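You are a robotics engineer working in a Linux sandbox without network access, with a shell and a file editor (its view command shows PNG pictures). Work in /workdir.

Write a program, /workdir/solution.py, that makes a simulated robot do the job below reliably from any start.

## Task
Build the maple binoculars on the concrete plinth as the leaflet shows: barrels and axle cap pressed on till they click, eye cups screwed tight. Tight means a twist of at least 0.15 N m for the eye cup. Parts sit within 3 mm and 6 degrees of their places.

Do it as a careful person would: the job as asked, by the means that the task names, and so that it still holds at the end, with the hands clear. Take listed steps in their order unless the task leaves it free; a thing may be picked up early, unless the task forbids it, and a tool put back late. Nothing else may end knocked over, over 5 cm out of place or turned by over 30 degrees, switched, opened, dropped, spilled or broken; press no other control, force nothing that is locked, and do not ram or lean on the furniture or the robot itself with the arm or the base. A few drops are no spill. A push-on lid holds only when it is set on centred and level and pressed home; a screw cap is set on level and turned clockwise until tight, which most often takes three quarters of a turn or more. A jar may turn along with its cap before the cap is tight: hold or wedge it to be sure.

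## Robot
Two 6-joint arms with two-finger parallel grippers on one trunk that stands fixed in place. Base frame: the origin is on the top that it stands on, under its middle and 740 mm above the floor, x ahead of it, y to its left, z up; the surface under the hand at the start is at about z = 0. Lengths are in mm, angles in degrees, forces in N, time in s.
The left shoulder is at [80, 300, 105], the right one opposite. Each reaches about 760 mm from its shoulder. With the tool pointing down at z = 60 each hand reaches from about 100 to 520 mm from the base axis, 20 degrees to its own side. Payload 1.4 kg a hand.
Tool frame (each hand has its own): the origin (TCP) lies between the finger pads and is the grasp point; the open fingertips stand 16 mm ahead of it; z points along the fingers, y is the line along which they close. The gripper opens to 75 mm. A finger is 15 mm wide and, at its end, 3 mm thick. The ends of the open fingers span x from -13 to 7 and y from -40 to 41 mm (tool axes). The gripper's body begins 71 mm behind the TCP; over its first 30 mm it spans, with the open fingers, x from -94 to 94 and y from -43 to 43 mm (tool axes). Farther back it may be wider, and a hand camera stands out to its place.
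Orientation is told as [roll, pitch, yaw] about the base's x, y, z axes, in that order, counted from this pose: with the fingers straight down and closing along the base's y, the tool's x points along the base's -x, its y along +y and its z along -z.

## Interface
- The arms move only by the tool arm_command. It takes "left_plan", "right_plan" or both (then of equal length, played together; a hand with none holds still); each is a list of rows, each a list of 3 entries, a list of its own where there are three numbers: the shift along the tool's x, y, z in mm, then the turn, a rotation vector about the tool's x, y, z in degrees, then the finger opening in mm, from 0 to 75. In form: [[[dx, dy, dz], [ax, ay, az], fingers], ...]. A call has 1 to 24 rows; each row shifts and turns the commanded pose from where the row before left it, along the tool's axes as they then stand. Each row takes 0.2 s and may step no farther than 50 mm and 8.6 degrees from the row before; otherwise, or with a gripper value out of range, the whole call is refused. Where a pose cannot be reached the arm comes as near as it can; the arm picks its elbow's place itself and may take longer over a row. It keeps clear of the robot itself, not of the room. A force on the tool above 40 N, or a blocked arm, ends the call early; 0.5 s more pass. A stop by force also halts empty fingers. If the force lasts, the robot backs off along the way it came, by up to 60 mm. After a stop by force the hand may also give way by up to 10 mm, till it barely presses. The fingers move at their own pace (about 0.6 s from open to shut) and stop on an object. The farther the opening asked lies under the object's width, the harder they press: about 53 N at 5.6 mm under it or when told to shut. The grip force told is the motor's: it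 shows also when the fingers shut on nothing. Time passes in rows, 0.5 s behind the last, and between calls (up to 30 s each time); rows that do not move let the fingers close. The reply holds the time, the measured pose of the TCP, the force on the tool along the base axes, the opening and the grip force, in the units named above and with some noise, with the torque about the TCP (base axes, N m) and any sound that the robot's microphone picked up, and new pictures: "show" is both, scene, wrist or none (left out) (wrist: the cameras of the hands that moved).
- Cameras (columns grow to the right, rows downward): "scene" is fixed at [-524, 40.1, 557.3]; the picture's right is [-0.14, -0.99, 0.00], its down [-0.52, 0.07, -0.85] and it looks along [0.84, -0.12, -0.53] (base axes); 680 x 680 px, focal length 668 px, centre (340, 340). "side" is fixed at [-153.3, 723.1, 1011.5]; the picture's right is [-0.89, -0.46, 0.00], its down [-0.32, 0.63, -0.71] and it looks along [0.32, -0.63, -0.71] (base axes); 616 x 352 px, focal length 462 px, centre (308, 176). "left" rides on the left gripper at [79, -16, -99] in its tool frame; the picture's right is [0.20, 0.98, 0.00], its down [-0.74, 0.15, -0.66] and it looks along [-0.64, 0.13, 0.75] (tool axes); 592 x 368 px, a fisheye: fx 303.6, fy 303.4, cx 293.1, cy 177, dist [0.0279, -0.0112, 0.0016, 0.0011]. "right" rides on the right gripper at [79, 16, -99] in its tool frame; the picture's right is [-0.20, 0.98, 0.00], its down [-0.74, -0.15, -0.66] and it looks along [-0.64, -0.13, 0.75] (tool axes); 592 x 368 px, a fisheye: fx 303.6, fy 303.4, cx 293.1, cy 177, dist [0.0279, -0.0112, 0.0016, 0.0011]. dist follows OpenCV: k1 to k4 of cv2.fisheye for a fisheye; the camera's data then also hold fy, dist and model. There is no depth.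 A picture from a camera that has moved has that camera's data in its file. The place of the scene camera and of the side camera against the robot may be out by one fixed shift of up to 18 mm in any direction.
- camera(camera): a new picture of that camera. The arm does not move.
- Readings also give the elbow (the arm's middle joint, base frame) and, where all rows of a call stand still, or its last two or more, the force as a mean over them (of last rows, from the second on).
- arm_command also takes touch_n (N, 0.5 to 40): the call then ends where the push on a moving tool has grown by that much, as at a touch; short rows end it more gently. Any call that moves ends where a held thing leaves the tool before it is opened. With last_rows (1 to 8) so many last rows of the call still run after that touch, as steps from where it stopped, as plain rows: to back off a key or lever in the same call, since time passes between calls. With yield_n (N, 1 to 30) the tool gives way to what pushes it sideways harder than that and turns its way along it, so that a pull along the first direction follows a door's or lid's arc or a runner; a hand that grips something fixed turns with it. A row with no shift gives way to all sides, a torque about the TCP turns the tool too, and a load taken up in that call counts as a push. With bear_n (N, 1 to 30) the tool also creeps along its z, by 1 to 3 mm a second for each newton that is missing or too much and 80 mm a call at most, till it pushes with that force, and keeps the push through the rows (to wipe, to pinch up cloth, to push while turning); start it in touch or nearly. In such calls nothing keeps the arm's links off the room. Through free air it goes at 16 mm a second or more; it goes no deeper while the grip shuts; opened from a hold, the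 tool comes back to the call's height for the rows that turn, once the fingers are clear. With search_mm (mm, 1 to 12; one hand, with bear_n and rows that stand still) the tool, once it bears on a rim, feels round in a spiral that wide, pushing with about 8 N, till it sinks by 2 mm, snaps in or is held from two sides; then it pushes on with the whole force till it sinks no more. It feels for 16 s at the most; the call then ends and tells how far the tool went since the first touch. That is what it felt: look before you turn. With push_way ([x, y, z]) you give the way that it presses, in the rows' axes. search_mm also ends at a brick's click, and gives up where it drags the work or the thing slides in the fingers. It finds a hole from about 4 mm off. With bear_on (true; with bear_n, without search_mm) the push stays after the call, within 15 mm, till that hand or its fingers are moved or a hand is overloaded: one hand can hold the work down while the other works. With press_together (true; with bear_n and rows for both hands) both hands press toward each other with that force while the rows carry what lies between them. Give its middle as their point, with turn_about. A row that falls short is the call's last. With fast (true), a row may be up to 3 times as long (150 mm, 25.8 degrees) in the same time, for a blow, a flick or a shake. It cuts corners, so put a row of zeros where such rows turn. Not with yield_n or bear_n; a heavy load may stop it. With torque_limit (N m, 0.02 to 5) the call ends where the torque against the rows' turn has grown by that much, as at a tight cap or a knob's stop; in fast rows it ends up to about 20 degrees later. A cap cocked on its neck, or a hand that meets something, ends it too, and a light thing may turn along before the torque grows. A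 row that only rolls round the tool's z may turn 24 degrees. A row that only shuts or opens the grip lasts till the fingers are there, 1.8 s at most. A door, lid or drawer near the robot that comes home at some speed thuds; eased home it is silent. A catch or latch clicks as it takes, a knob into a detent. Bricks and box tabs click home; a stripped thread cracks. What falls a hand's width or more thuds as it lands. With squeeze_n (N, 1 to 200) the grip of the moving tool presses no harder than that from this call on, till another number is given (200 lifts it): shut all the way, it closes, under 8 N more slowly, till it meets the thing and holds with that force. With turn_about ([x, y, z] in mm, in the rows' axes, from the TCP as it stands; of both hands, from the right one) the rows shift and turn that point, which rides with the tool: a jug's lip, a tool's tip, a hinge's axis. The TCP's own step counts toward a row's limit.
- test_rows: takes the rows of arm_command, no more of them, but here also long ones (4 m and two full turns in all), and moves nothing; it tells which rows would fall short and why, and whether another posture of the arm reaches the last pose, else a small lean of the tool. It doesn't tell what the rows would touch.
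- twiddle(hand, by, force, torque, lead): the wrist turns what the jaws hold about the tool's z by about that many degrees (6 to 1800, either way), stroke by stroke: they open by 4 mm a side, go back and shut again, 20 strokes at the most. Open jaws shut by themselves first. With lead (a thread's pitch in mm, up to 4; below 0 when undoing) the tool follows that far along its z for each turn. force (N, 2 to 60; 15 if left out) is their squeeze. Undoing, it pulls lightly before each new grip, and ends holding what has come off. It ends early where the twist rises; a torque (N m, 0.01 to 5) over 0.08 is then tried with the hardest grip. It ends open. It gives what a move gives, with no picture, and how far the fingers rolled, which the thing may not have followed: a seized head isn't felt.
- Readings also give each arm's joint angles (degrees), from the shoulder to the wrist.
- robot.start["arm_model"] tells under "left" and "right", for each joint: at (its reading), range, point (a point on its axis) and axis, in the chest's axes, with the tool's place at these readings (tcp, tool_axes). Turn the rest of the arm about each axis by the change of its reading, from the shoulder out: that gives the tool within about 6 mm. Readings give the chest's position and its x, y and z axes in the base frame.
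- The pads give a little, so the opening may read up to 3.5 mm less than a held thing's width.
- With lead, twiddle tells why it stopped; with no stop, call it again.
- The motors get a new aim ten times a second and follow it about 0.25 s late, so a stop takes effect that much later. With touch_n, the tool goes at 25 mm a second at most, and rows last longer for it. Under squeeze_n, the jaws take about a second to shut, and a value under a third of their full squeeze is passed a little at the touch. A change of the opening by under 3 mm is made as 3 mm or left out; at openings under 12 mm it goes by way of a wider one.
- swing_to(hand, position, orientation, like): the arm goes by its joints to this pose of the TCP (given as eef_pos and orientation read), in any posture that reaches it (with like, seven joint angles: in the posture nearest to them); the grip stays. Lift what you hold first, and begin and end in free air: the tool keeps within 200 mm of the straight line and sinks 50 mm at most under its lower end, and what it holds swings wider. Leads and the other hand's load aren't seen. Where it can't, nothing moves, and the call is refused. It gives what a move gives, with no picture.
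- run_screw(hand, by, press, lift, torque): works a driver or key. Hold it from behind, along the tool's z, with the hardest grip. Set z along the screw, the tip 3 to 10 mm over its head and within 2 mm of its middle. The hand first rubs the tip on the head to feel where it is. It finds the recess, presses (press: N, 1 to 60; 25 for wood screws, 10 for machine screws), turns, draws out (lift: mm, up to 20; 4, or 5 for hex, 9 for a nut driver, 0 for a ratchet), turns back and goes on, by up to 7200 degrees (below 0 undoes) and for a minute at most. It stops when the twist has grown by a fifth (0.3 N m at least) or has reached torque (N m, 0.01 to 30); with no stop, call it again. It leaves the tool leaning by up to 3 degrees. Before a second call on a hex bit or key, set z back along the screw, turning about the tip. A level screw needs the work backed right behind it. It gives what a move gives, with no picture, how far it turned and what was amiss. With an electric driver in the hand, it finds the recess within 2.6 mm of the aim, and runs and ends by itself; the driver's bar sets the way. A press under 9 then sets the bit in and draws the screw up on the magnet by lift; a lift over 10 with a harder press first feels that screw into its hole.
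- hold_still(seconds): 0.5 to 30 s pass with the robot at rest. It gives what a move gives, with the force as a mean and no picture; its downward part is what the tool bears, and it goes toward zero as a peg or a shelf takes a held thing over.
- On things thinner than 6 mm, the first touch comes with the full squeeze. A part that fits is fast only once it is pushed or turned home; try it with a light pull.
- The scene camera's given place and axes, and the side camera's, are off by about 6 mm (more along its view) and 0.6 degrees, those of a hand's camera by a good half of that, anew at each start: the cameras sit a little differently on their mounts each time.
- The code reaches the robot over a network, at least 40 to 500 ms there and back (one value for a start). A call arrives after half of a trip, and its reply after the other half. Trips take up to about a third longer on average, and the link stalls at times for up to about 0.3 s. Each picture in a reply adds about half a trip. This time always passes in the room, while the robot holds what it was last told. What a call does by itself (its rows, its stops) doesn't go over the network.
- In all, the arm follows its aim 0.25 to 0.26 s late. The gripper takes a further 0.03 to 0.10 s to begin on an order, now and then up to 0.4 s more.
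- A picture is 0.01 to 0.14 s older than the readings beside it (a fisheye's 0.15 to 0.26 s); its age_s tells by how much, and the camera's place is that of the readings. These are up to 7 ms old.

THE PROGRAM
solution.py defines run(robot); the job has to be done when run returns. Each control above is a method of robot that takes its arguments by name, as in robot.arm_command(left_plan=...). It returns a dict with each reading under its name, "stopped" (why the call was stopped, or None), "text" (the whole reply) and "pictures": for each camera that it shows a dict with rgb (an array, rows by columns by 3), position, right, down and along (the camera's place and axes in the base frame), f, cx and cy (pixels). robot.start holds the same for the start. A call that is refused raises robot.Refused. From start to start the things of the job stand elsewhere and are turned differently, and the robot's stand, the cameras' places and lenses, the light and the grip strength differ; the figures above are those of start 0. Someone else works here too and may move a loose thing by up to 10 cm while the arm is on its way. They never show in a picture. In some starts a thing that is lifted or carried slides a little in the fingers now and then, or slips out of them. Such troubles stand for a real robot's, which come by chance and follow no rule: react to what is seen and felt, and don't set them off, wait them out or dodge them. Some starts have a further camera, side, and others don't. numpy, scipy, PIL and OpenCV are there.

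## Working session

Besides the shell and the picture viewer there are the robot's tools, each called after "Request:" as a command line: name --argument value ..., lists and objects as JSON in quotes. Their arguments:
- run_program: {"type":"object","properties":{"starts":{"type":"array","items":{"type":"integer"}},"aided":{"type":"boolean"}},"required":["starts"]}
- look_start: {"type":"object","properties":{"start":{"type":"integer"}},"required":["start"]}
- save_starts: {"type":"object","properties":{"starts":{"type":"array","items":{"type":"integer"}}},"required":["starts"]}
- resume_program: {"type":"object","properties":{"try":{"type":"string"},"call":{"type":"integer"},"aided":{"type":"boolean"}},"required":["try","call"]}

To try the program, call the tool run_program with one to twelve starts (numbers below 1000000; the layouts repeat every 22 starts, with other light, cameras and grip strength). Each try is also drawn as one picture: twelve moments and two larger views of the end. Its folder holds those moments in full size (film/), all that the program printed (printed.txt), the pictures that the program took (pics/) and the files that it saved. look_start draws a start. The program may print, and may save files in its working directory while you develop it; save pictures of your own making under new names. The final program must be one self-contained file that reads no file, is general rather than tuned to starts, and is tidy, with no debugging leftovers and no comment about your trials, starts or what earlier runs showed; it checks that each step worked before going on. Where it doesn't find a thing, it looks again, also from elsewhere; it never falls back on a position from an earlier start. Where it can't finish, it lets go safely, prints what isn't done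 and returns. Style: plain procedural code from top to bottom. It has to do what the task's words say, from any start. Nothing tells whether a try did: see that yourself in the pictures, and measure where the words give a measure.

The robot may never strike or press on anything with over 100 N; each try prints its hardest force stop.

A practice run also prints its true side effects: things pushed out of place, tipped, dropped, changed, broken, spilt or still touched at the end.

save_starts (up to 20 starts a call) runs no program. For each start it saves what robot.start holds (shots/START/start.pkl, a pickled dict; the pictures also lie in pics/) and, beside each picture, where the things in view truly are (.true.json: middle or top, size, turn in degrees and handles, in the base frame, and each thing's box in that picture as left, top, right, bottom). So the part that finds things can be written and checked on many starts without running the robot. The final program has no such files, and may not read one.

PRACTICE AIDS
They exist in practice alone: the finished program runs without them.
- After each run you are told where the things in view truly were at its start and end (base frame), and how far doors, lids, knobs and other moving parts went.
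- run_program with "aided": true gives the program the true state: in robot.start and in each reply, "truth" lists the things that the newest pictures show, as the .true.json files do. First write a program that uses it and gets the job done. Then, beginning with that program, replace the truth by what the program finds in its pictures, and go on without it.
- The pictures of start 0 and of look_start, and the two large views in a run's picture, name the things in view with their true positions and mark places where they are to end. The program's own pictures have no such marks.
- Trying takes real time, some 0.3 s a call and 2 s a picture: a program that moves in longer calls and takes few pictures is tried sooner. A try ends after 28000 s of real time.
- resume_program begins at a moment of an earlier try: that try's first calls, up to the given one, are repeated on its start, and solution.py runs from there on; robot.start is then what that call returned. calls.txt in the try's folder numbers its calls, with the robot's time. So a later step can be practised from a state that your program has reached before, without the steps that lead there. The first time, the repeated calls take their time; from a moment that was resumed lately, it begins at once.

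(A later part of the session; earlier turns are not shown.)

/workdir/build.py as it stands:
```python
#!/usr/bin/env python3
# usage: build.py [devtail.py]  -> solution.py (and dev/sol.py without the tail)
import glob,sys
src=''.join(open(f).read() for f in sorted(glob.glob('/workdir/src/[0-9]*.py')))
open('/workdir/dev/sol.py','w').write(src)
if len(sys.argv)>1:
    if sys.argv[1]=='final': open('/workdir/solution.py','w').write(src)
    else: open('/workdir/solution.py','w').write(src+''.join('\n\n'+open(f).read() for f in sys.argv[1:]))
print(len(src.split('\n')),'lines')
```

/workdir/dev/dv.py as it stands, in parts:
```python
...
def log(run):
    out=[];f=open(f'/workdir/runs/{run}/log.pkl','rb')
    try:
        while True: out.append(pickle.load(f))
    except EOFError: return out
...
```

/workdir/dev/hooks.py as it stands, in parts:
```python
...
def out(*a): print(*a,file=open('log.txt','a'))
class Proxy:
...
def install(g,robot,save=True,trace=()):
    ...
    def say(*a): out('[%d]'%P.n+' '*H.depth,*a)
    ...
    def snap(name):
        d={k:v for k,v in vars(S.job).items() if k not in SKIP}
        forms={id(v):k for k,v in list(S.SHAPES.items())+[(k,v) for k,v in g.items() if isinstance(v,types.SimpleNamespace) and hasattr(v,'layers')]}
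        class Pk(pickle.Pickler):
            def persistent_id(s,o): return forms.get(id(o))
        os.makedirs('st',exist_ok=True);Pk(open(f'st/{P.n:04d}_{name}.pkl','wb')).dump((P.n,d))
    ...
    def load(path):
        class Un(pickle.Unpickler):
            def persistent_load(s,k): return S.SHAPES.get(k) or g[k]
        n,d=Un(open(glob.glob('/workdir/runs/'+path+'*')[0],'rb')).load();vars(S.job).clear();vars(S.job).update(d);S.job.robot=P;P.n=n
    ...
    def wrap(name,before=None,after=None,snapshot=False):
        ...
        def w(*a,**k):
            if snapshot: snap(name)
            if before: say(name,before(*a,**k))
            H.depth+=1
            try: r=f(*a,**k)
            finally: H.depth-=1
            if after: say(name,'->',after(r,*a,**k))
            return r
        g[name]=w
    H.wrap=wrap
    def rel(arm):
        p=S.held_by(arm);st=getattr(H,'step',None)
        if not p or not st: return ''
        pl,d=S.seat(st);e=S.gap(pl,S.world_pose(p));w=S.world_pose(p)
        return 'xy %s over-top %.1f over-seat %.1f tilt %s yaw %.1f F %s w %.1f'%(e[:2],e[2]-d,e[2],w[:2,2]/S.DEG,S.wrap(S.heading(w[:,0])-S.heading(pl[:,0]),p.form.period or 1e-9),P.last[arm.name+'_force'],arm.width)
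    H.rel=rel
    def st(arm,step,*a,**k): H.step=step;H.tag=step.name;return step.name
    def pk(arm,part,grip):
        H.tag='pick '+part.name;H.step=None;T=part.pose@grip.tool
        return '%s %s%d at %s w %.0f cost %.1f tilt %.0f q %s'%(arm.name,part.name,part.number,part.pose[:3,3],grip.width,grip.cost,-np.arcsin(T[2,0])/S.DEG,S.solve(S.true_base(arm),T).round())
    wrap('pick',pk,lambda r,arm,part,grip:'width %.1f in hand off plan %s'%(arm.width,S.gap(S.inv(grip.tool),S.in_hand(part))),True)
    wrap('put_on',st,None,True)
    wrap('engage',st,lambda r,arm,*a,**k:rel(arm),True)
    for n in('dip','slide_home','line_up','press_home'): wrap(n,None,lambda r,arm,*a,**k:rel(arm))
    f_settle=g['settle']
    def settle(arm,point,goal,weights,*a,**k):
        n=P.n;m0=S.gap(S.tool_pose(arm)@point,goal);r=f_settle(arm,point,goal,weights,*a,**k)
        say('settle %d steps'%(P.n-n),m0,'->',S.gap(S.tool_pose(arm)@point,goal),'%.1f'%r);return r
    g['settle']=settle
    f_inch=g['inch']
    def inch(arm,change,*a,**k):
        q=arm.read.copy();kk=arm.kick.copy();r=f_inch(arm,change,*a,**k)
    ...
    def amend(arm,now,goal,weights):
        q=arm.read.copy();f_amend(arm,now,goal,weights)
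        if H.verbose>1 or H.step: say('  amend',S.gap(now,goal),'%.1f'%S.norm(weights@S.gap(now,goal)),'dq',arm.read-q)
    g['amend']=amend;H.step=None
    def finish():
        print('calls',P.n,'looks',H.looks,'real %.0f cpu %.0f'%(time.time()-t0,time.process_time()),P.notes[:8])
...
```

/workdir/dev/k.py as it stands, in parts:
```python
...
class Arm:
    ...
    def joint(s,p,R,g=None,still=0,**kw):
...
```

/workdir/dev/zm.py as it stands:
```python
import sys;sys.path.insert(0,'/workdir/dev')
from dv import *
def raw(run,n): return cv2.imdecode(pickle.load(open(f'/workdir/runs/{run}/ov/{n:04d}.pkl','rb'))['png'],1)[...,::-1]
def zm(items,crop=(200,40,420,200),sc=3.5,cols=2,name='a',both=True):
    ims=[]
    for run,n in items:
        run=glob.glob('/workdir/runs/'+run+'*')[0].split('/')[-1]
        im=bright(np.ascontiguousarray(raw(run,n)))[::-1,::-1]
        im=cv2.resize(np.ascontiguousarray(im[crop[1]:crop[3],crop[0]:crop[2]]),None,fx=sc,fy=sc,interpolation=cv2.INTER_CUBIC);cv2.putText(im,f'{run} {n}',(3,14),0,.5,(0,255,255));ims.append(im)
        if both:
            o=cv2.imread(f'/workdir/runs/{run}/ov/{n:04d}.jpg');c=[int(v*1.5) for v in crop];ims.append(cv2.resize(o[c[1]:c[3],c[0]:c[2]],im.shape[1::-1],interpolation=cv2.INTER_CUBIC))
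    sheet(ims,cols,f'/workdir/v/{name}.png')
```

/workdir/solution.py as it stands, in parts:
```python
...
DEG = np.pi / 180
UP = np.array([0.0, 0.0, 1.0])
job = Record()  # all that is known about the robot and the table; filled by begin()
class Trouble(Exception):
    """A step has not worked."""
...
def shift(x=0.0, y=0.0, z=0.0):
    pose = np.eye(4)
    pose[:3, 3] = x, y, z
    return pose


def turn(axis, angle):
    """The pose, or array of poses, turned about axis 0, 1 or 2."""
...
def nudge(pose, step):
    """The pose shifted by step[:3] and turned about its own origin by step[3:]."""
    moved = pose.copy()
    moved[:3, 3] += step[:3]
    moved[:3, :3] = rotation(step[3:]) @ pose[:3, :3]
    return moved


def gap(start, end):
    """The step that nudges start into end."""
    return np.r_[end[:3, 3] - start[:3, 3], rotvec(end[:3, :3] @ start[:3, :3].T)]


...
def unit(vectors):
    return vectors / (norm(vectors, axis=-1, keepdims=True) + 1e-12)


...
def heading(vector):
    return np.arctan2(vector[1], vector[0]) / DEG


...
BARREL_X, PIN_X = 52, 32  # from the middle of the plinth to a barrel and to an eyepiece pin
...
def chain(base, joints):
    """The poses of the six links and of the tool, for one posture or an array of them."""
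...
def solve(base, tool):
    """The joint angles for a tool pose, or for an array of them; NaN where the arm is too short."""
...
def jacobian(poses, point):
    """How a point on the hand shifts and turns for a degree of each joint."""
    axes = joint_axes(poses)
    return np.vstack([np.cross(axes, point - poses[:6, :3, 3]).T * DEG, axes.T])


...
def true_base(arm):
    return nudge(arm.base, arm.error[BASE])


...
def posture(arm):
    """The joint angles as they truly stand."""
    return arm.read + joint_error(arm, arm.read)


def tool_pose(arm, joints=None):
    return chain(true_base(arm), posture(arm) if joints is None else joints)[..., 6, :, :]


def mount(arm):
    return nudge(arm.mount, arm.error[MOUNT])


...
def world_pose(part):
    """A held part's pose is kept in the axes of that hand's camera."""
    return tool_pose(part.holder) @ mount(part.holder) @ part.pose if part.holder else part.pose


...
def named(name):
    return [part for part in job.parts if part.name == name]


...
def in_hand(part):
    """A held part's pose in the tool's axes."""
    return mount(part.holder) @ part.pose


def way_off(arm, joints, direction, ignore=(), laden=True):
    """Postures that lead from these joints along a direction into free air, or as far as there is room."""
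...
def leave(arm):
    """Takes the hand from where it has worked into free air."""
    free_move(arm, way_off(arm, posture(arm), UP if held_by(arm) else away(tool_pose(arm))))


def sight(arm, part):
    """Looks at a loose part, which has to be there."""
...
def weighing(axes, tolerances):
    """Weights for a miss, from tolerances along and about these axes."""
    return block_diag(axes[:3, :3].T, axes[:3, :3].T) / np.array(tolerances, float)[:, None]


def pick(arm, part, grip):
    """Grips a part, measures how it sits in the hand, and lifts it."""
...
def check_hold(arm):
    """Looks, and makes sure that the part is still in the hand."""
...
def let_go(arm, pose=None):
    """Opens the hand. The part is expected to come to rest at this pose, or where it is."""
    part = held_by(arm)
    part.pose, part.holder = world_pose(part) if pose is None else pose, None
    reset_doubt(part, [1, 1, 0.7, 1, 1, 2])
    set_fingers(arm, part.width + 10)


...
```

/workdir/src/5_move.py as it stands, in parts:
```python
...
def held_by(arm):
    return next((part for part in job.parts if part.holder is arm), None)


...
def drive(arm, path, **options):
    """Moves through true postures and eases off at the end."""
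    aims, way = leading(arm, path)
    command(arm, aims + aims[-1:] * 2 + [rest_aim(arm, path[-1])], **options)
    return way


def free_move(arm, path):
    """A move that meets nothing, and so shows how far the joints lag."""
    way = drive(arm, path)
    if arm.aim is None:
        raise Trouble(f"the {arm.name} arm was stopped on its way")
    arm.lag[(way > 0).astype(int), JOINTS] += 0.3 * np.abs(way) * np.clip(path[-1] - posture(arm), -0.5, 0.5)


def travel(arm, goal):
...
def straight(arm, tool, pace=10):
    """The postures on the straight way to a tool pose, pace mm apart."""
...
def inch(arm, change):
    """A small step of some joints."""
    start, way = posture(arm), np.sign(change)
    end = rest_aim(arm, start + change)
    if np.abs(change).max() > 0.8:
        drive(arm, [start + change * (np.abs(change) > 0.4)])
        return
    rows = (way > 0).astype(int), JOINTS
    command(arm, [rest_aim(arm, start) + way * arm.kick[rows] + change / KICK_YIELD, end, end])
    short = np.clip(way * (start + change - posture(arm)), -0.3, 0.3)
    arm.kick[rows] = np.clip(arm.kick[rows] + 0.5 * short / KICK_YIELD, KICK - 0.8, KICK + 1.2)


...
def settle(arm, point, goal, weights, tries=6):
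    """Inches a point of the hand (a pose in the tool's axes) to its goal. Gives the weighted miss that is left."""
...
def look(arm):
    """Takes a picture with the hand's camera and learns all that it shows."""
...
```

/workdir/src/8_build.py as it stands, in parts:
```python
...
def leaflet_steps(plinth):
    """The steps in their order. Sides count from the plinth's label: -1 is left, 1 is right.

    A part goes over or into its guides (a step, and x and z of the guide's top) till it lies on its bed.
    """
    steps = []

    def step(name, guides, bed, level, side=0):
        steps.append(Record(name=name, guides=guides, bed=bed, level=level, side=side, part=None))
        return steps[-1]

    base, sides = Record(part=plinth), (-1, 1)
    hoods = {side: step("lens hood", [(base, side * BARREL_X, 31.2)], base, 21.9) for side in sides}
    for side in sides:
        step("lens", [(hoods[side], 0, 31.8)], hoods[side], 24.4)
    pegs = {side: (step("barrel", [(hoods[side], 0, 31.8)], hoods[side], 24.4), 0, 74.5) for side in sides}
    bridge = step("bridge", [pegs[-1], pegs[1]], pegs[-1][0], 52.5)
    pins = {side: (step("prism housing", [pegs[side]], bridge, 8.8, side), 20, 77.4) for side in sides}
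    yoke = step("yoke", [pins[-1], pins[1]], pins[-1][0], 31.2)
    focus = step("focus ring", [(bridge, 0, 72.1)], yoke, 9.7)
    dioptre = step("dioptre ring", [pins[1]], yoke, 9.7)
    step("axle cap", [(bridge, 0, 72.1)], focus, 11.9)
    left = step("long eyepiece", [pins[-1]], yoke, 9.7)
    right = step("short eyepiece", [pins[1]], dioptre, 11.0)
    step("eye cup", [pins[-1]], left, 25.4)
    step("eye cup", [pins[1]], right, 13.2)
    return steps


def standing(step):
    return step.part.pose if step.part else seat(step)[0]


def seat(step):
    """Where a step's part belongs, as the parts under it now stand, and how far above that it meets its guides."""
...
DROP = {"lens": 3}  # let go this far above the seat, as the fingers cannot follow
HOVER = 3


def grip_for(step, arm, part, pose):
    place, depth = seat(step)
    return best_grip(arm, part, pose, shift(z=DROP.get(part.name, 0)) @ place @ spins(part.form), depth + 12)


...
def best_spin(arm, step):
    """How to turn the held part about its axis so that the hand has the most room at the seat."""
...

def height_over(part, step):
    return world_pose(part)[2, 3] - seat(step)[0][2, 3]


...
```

View /workdir/v/a.png

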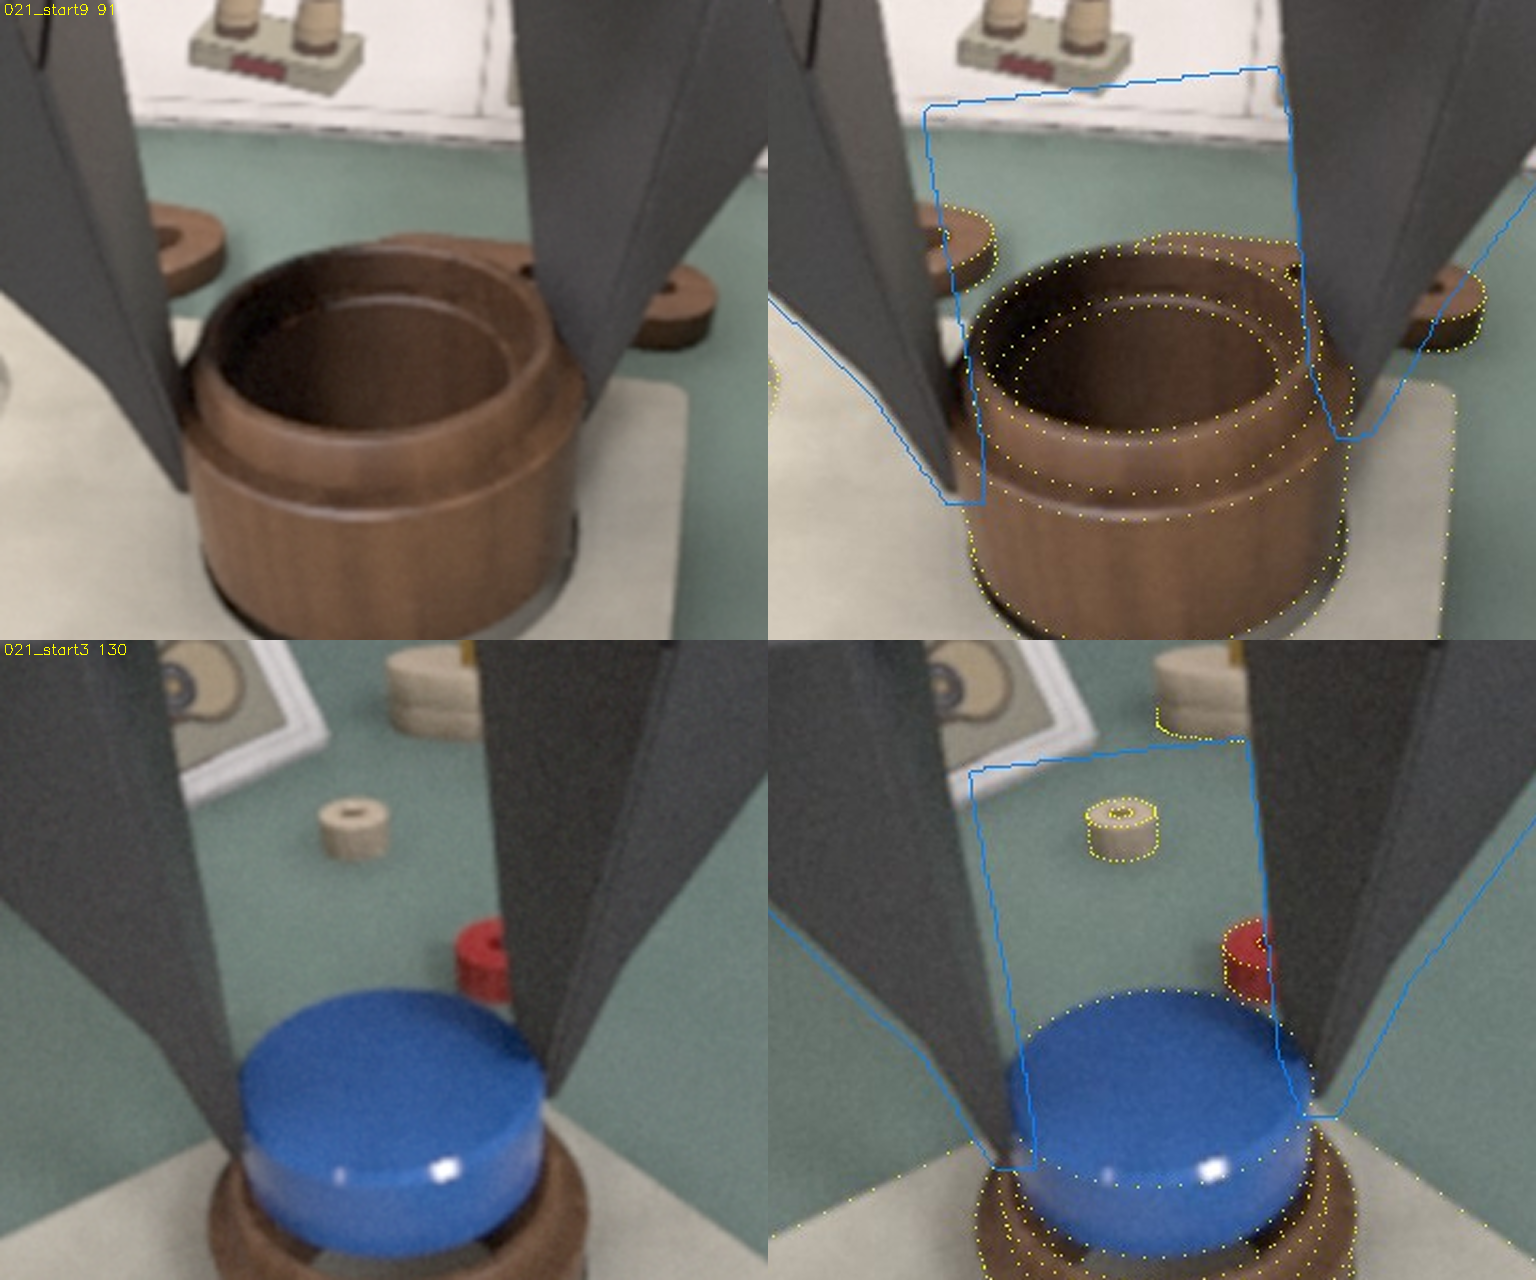

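```bash
cd /workdir; cat > dev/ed.py <<'E'
def sub(f,a,b,n=1):
    f='/workdir/'+f;s=open(f).read();assert a in s,(f,a);open(f,'w').write(s.replace(a,b) if n==0 else s.replace(a,b,n))
def cut(f,a,b,new):
    f='/workdir/'+f;s=open(f).read();i=s.index(a);j=s.index(b,i+1) if b else len(s);open(f,'w').write(s[:i]+new+s[j:])
E
python3 - <<'E'
import sys;sys.path.insert(0,'/workdir/dev');from ed import *
sub('src/5_move.py','''    short = np.clip(way''','''    arm.read = np.where(way == 0, read, arm.read)
    short = np.clip(way''')
sub('src/5_move.py','start, way = posture(arm), np.sign(change)','read, start, way = arm.read, posture(arm), np.sign(change)')
f='src/8_build.py'
cut(f,'    base, sides = Record','def standing','''    base, sides = Record(part=plinth), (-1, 1)
    hoods = {side: step("lens hood", [(base, side * BARREL_X, 32)], base, 22.3) for side in sides}
    for side in sides:
        step("lens", [(hoods[side], 0, 33)], hoods[side], 25)
    pegs = {side: (step("barrel", [(hoods[side], 0, 33)], hoods[side], 25), 0, 75) for side in sides}
    bridge = step("bridge", [pegs[-1], pegs[1]], pegs[-1][0], 53)
    pins = {side: (step("prism housing", [pegs[side]], bridge, 10, side), 20, 78) for side in sides}
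    yoke = step("yoke", [pins[-1], pins[1]], pins[-1][0], 32)
    focus = step("focus ring", [(bridge, 0, 74)], yoke, 11)
    dioptre = step("dioptre ring", [pins[1]], yoke, 11)
    step("axle cap", [(bridge, 0, 74)], focus, 13)
    left = step("long eyepiece", [pins[-1]], yoke, 11)
    right = step("short eyepiece", [pins[1]], dioptre, 12)
    step("eye cup", [pins[-1]], left, 26)
    step("eye cup", [pins[1]], right, 14)
    return steps


''')
cut(f,'def height_over',None,'''def off_seat(part, step):
    """How a part stands against its seat: x, y and z in the seat's axes, and its turn about the vertical."""
    pose = inv(seat(step)[0]) @ world_pose(part)
    return np.r_[pose[:3, 3], wrap(heading(pose[:, 0]), part.form.period) if part.form.period else 0]


def by_seat(step, spin, offset):
    """The pose that stands against the seat by such an offset."""
    return seat(step)[0] @ shift(*offset[:3]) @ turn(2, offset[3]) @ spin


def tool_for(part, pose):
    return pose @ inv(in_hand(part))


def bring_over(arm, step):
    """Carries the held part to just above its guides. Gives its turn about its axis."""
    part, spin = held_by(arm), best_spin(arm, step)

    def over(height):
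        return by_seat(step, spin, [0, 0, seat(step)[1] + height, 0])

    travel(arm, way_off(arm, solve(true_base(arm), tool_for(part, over(10))), UP)[-1])
    check_hold(arm)
    free_move(arm, straight(arm, tool_for(part, over(HOVER + 3)), 6))
    check_hold(arm)
    settle(arm, in_hand(part), over(HOVER + 1), weighing(np.eye(4), [1.5, 1.5, 2, 0.7, 0.7, 1 if part.form.period else 6]))
    return spin


def shoulder_sweep(arm, point):
    """How the shoulder shifts and turns the hand at this point for each mm that it raises it."""
    sweep = jacobian(chain(true_base(arm), posture(arm)), point)[:, 1]
    return sweep / sweep[2]


def dip(arm, distance):
    """Lowers the held part by the shoulder alone, which stirs no other joint."""
    start = posture(arm)
    rate = jacobian(chain(true_base(arm), start), world_pose(held_by(arm))[:3, 3])[2, 1]
    drive(arm, np.linspace(start, start - np.eye(6)[1] * distance / rate, 4)[1:])


def line_up(arm, step, spin, offset):
    """Holds the part so that a dip takes it through this offset. Gives the offset that it will truly pass."""
    part = held_by(arm)
    tolerances = [0.25, 0.25, 2, 3, 3, {0: 8, 180: 0.3, 360: 0.8}[part.form.period]]
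    for attempt in range(8):
        check_hold(arm)
        entry = by_seat(step, spin, offset)
        sweep = shoulder_sweep(arm, entry[:3, 3])
        weights = weighing(np.eye(4), tolerances) @ (np.eye(6) - np.outer(sweep * [1, 1, 0, 1, 1, 1], np.eye(6)[2]))
        goal = nudge(entry, sweep * HOVER)
        if norm(weights @ gap(world_pose(part), goal)) < 1.2 + 0.1 * attempt:
            break
        settle(arm, in_hand(part), goal, weights * 0.8, 2)
    now = off_seat(part, step)
    return now - (now[2] - offset[2]) * np.r_[sweep[:3] @ seat(step)[0][:3, :3], 0]


def engage(arm, step, spin):
    """Tries the held part on its guides till it goes in. Gives the offset at which it did.

    A picture leaves the part's place in doubt, most of all along the line of sight. That doubt is kept as a cloud
    of possible errors, which each blocked try thins out by where and how high it was blocked.
    """
    part = held_by(arm)
    place, depth = seat(step)
    sight_line = unit(place[:3, 3] + depth * UP - (tool_pose(arm) @ mount(arm))[:3, 3]) @ place[:3, :3]
    errors = job.random.normal(size=(2000, 4)) * [0.35, 0.35, 0.3, 0.3]
    errors += np.outer(job.random.normal(size=2000), np.r_[sight_line, 0])
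    belief = np.ones(len(errors))
    span = part.form.layers[0].x1 * (len(step.guides) > 1)

    def fits(offsets):
        miss = offsets[..., None, :] + errors
        return 1 / (1 + (np.hypot(miss[..., 0], np.abs(miss[..., 1]) + span * DEG * np.abs(miss[..., 3])) / PLAY) ** 6)

    for _ in range(16):
        options = -errors[job.random.choice(len(errors), 150, p=belief / belief.sum())] * [1, 1, 1, span > 0]
        offset = line_up(arm, step, spin, options[np.argmax(fits(options) @ belief)] + [0, 0, depth, 0])
        for _ in range(3):
            before = off_seat(part, step)[2] - depth
            dip(arm, before + 5)
            height = off_seat(part, step)[2] - depth
            if height < -2.8:
                return offset
            if height > -1 or before - height < 0.5:
                break
        belief *= (1.02 - fits(offset)) * (0.03 + np.exp(-0.5 * ((height + errors[:, 2]) / 0.6) ** 2))
        dip(arm, -HOVER)
    raise Trouble(f"the {part.name} does not go on")


def slide_home(arm, step, spin, offset):
    part = held_by(arm)
    goal = DROP.get(part.name, 0)
    drive(arm, straight(arm, tool_for(part, by_seat(step, spin, np.r_[offset[:2], goal - 1, offset[3]])), 4))
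    for _ in range(4):
        before = off_seat(part, step)[2]
        if before < goal + 0.3:
            break
        dip(arm, 3)


def put_on(arm, step):
    part = held_by(arm)
    spin = bring_over(arm, step)
    offset = engage(arm, step, spin)
    slide_home(arm, step, spin, offset)
    let_go(arm, seat(step)[0])
    part.built, step.part = True, part
    leave(arm)
    look(arm)
''')
sub(f,'HOVER = 3\n','HOVER = 3\nPLAY = 0.55  # between a part and its guide\n')
f='dev/hooks.py'
cut(f,"        pl,d=S.seat(st)","    H.rel=rel",'''        pl,d=S.seat(st);e=S.gap(pl,S.world_pose(p));w=S.world_pose(p);A=cam_axes(arm,pl)
        return 'al/ac %s over-top %.1f over-seat %.1f tilt %s yaw %.1f F %s w %.1f'%(A@e[:2],e[2]-d,e[2],A@w[:2,2]/S.DEG,S.off_seat(p,st)[3],P.last[arm.name+'_force'],arm.width)
    def cam_axes(arm,pl):
        u=S.unit((pl-S.tool_pose(arm)@S.mount(arm))[:2,3]);return np.array([u,[-u[1],u[0]]])
''')
sub(f,"for n in('dip','slide_home','line_up','press_home')","wrap('line_up',None,lambda r,arm,step,spin,o:'PECK want %s got %s yaw %.2f %.2f'%(*[cam_axes(arm,S.seat(step)[0])@S.seat(step)[0][:2,:2]@x[:2] for x in(o,r)],o[3],r[3]))\n    for n in('dip','slide_home','press_home')")
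sub(f,"if H.verbose>1 or H.step:","if H.verbose>1:")
E
cat > dev/t2.py <<'E'
def run(robot):
    import sys,time;sys.path.insert(0,'/workdir/dev');import hooks
    H=hooks.install(globals(),robot);H.load('021_start3/st/0117');arm=job.arms['right']
    old=job.steps;job.steps=leaflet_steps(named('plinth')[0])
    for a,b in zip(old,job.steps): b.part=a.part
    try:
        put_on(arm,job.steps[2]);H.say('PLACED',off_seat(job.steps[2].part,job.steps[2]))
        for step in job.steps[3:4]:
            found=[(g.cost,arm,part,g) for arm in job.arms.values() for part in named(step.name) if not part.built for g in [grip_for(step,arm,part,part.pose)] if g]
            _,arm,part,g=min(found,key=lambda e:e[0])
            pick(arm,part,g);put_on(arm,step)
            H.say('PLACED',off_seat(part,step))
    except Exception: hooks.out(hooks.traceback.format_exc());print(hooks.traceback.format_exc()[-300:])
    H.snap('end');H.finish()
E
./build.py dev/t2.py
```

```text
1797 lines
```

Request:
resume_program --try "021_start3" --call 117

```text
start 3: the program ran to its end; ended at 308 s after 75 calls; force stops 0; side effects: none; picture: runs/022_start3/film.png
truly, at the start (base frame, mm): concrete plinth middle [358.0, -205.0, 16.0], turned 122.0 degrees; axle bridge middle [426.0, -83.0, 37.0], turned 161.0 degrees; eyepiece yoke middle [623.0, -346.0, 6.0], turned 51.0 degrees; lens hood middle [271.0, -36.0, 17.0], turned -114.0 degrees; objective lens middle [123.0, 66.0, 8.0], turned -177.0 degrees; prism housing middle [176.0, -117.0, 39.0], turned -170.0 degrees; lens hood middle [222.0, -290.0, 17.0], turned -151.0 degrees; objective lens middle [404.0, -378.0, 8.0], turned 74.0 degrees; prism housing middle [725.0, -298.0, 39.0], turned 38.0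 degrees; long eyepiece middle [231.0, 83.0, 13.0], turned 25.0 degrees; short eyepiece middle [600.0, -249.0, 7.0], turned -68.0 degrees; dioptre ring middle [509.0, -286.0, 6.0], turned 28.0 degrees; focus ring middle [160.0, 195.0, 7.0], turned 38.0 degrees; maple barrel middle [349.0, 139.0, 24.0], turned -145.0 degrees; eye cup middle [354.0, 15.0, 9.0], turned 113.0 degrees; maple barrel middle [512.0, -517.0, 24.0], turned -168.0 degrees
truly, at the end (base frame, mm): concrete plinth middle [358.0, -205.0, 16.0], turned 122.0 degrees; axle bridge middle [426.0, -83.0, 37.0], turned 161.0 degrees; eyepiece yoke middle [623.0, -346.0, 6.0], turned 51.0 degrees; lens hood middle [385.0, -249.0, 39.0], turned -131.0 degrees; objective lens middle [385.0, -250.0, 56.0], turned 114.0 degrees; prism housing middle [176.0, -117.0, 39.0], turned -170.0 degrees; lens hood middle [330.0, -162.0, 39.0], turned -100.0 degrees; objective lens middle [331.0, -162.0, 56.0], turned 126.0 degrees; prism housing middle [725.0, -298.0, 39.0], turned 38.0 degrees; long eyepiece middle [231.0, 83.0, 13.0], turned 25.0 degrees; short eyepiece middle [600.0, -249.0, 7.0], turned -68.0 degrees; dioptre ring middle [509.0, -286.0, 6.0], turned 28.0 degrees; focus ring middle [160.0, 195.0, 7.0], turned 38.0 degrees; maple barrel middle [349.0, 139.0, 24.0], turned -145.0 degrees; eye cup middle [354.0, 15.0, 9.0], turned 113.0 degrees; maple barrel middle [512.0, -517.0, 24.0], turned -168.0 degrees
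calls 192 looks 23 real 103 cpu 4 []
```

```bash
cd /workdir; cat runs/022*/log.txt | grep -v settle| cut -c1-170 | head -120
```

```text
[117] put_on lens
[120]  look r 18 HELD 69% step [ 0.61  0.18 -0.49 -0.36 -0.3   0.1 ] pli0:94 hoo1:67 len9:69 hoo10:80
[122]  look r 18 HELD 81% step [ 1.76  0.43 -2.25 -0.99  0.98  0.28] SLID pli0:90 hoo1:65 len9:82 hoo10:70
[124]  engage lens
[125]    look r 18 HELD 85% step [ 0.34  0.05 -0.46  0.22  0.08 -0.08] pli0:91 hoo1:63 len9:86 hoo10:65
[128]    look r 18 HELD 84% step [ 0.39  0.07 -0.55  0.26  0.12 -0.08] pli0:91 hoo1:64 len9:84 hoo10:62
[130]    look r 18 HELD 84% step [ 0.38  0.01 -0.56  0.41  0.2  -0.13] pli0:92 hoo1:61 len9:85 hoo10:62
[130]   line_up -> PECK want [0.02 0.05] got [0.16 0.1 ] yaw 0.00 0.00
[131]   dip -> al/ac [ 1.17 -0.77] over-top 2.0 over-seat 10.0 tilt [ 0.26 -0.14] yaw 0.0 F [-1.6, -0.8, 2.0] w 39.6
[132]   dip -> al/ac [ 0.81 -0.48] over-top 3.3 over-seat 11.3 tilt [ 0.04 -0.18] yaw 0.0 F [3.9, 1.2, 0.5] w 39.6
[133]    look r 18 HELD 81% step [ 0.56  0.08 -0.79  0.25  0.26 -0.08] pli0:97 hoo1:63 len9:82 hoo10:64
[136]    look r 18 HELD 85% step [ 0.44  0.03 -0.67  0.37  0.14 -0.12] pli0:95 hoo1:63 len9:85 hoo10:65
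[136]   line_up -> PECK want [-1.01  0.02] got [-1.05 -0.09] yaw 0.00 0.00
[137]   dip -> al/ac [-1.68 -0.13] over-top -2.8 over-seat 5.2 tilt [ 1.49 -0.02] yaw 0.0 F [-2.9, -0.8, -1.2] w 39.6
[138]   dip -> al/ac [-1.66 -0.16] over-top -2.8 over-seat 5.2 tilt [ 1.49 -0.02] yaw 0.0 F [-0.9, 0.4, -0.5] w 39.6
[139]   dip -> al/ac [-1.52 -0.12] over-top -1.9 over-seat 6.1 tilt [ 1.33 -0.05] yaw 0.0 F [2.2, 0.7, 0.7] w 39.6
[140]    look r 18 HELD 70% step [-0.49 -0.28  0.52  0.63 -0.07 -0.18] pli0:91 hoo1:64 len9:70 hoo10:62
[143]    look r 18 HELD 86% step [ 0.41 -0.01 -0.56  0.3   0.03 -0.09] pli0:92 hoo1:59 len9:87 hoo10:65
[145]    look r 18 HELD 82% step [ 0.51  0.02 -0.73  0.42  0.32 -0.13] pli0:92 hoo1:61 len9:83 hoo10:63
[145]   line_up -> PECK want [-1.7   0.15] got [-1.74  0.26] yaw 0.00 0.00
[146]   dip -> al/ac [-2.62 -0.17] over-top -1.5 over-seat 6.5 tilt [ 1.47 -0.17] yaw 0.0 F [0.1, -0.5, -0.5] w 39.6
[147]   dip -> al/ac [-2.69 -0.11] over-top -2.1 over-seat 5.9 tilt [ 1.57 -0.15] yaw 0.0 F [0.3, -0.3, 0.1] w 39.6
[148]   dip -> al/ac [-2.78 -0.16] over-top -2.7 over-seat 5.3 tilt [ 1.67 -0.13] yaw 0.0 F [-2.2, -0.7, -1.3] w 39.6
[149]   dip -> al/ac [-2.55 -0.09] over-top -1.2 over-seat 6.8 tilt [ 1.41 -0.18] yaw 0.0 F [1.0, 0.7, -0.7] w 39.6
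[150]    look r 18 HELD 76% step [-0.21 -0.23  0.16  0.5   0.15 -0.14] pli0:95 hoo1:60 len9:77 hoo10:62
[153]    look r 18 HELD 88% step [ 0.36 -0.03 -0.58  0.69  0.38 -0.21] pli0:91 len9:88 hoo10:62
[156]    look r 18 HELD 85% step [ 0.43  0.02 -0.68  0.43  0.21 -0.14] pli0:99 len9:85 hoo10:64
[156]   line_up -> PECK want [ 1.97 -0.09] got [ 1.79 -0.34] yaw 0.00 0.00
[157]   dip -> al/ac [1.63 0.05] over-top 0.5 over-seat 8.5 tilt [ 0.28 -0.08] yaw 0.0 F [-2.0, 0.4, 1.3] w 39.6
[158]   dip -> al/ac [2.37 0.05] over-top 1.8 over-seat 9.8 tilt [-0.07 -0.15] yaw 0.0 F [-1.1, -0.1, -1.4] w 39.6
[159]    look r 18 HELD 86% step [ 0.44 -0.   -0.61  0.58  0.25 -0.18] pli0:95 len9:86 hoo10:59
[162]    look r 18 HELD 82% step [ 0.49  0.01 -0.69  0.63  0.32 -0.2 ] pli0:95 len9:83 hoo10:61
[162]   line_up -> PECK want [-0.49 -0.13] got [-0.3  -0.18] yaw 0.00 0.00
[163]   dip -> al/ac [-0.51  0.73] over-top -2.0 over-seat 6.0 tilt [ 0.94 -0.16] yaw 0.0 F [-0.8, 0.7, -0.2] w 39.6
[164]   dip -> al/ac [-0.56  0.41] over-top -2.6 over-seat 5.4 tilt [ 1.04 -0.14] yaw 0.0 F [-1.7, -0.2, -0.2] w 39.6
[165]   dip -> al/ac [-1.33  0.36] over-top -4.3 over-seat 3.7 tilt [ 1.35 -0.07] yaw 0.0 F [0.3, 0.5, -0.4] w 39.6
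[165]  engage -> al/ac [-1.33  0.36] over-top -4.3 over-seat 3.7 tilt [ 1.35 -0.07] yaw 0.0 F [0.3, 0.5, -0.4] w 39.6
[166]  slide_home -> al/ac [-1.67 -0.49] over-top -5.0 over-seat 3.0 tilt [-0.16 -0.17] yaw 0.0 F [2.4, 0.7, 0.9] w 39.6
[169]  look r 18  pli0:94 hoo1:69 len9:84 hoo10:73
[169] PLACED [-0.3   0.74  1.21  0.  ]
[169] pick right lens5 at [ 402.63 -385.45    0.05] w 41 cost 5.2 tilt 18 q [-13.  17. 110.  37.   5.  16.]
[171]  look r 18  
[173]  look r 18  pli0:92 hoo1:59 len5:88
[179]  look r 18  pli0:86 hoo1:52 len5:91
[180] pick -> width 39.2 in hand off plan [ 0.96  0.71 -0.22 -0.35 -0.07  0.25]
[180] put_on lens
[182]  look r 18 HELD 72% step [ 0.32  0.33 -0.56 -0.25 -0.46  0.08] pli0:98 hoo1:56 len5:72 len9:93 hoo10:68
[184]  look r 18 HELD 81% step [ 1.54  0.61 -2.4  -0.42  0.22  0.13] SLID pli0:96 hoo1:56 len5:81 len9:91 hoo10:61
[186]  engage lens
[187]    look r 18 HELD 85% step [ 0.62  0.12 -0.9   0.08  0.5  -0.03] pli0:96 hoo1:55 len5:85 len9:91 hoo10:63
[187]   line_up -> PECK want [-0.04  0.03] got [-0.11 -0.16] yaw 0.00 0.00
[188]   dip -> al/ac [-0.97 -0.44] over-top -4.8 over-seat 3.2 tilt [2.2  0.36] yaw 0.0 F [0.7, -0.1, 0.1] w 39.2
[188]  engage -> al/ac [-0.97 -0.44] over-top -4.8 over-seat 3.2 tilt [2.2  0.36] yaw 0.0 F [0.7, -0.1, 0.1] w 39.2
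[189]  slide_home -> al/ac [-0.02 -0.44] over-top -5.6 over-seat 2.4 tilt [ 0.26 -0.1 ] yaw 0.0 F [0.5, -0.9, 0.3] w 39.2
[192]  look r 18  pli0:92 hoo1:60 len5:80 len9:88 hoo10:55
[192] PLACED [-0.34 -0.63  1.31  0.  ]
```

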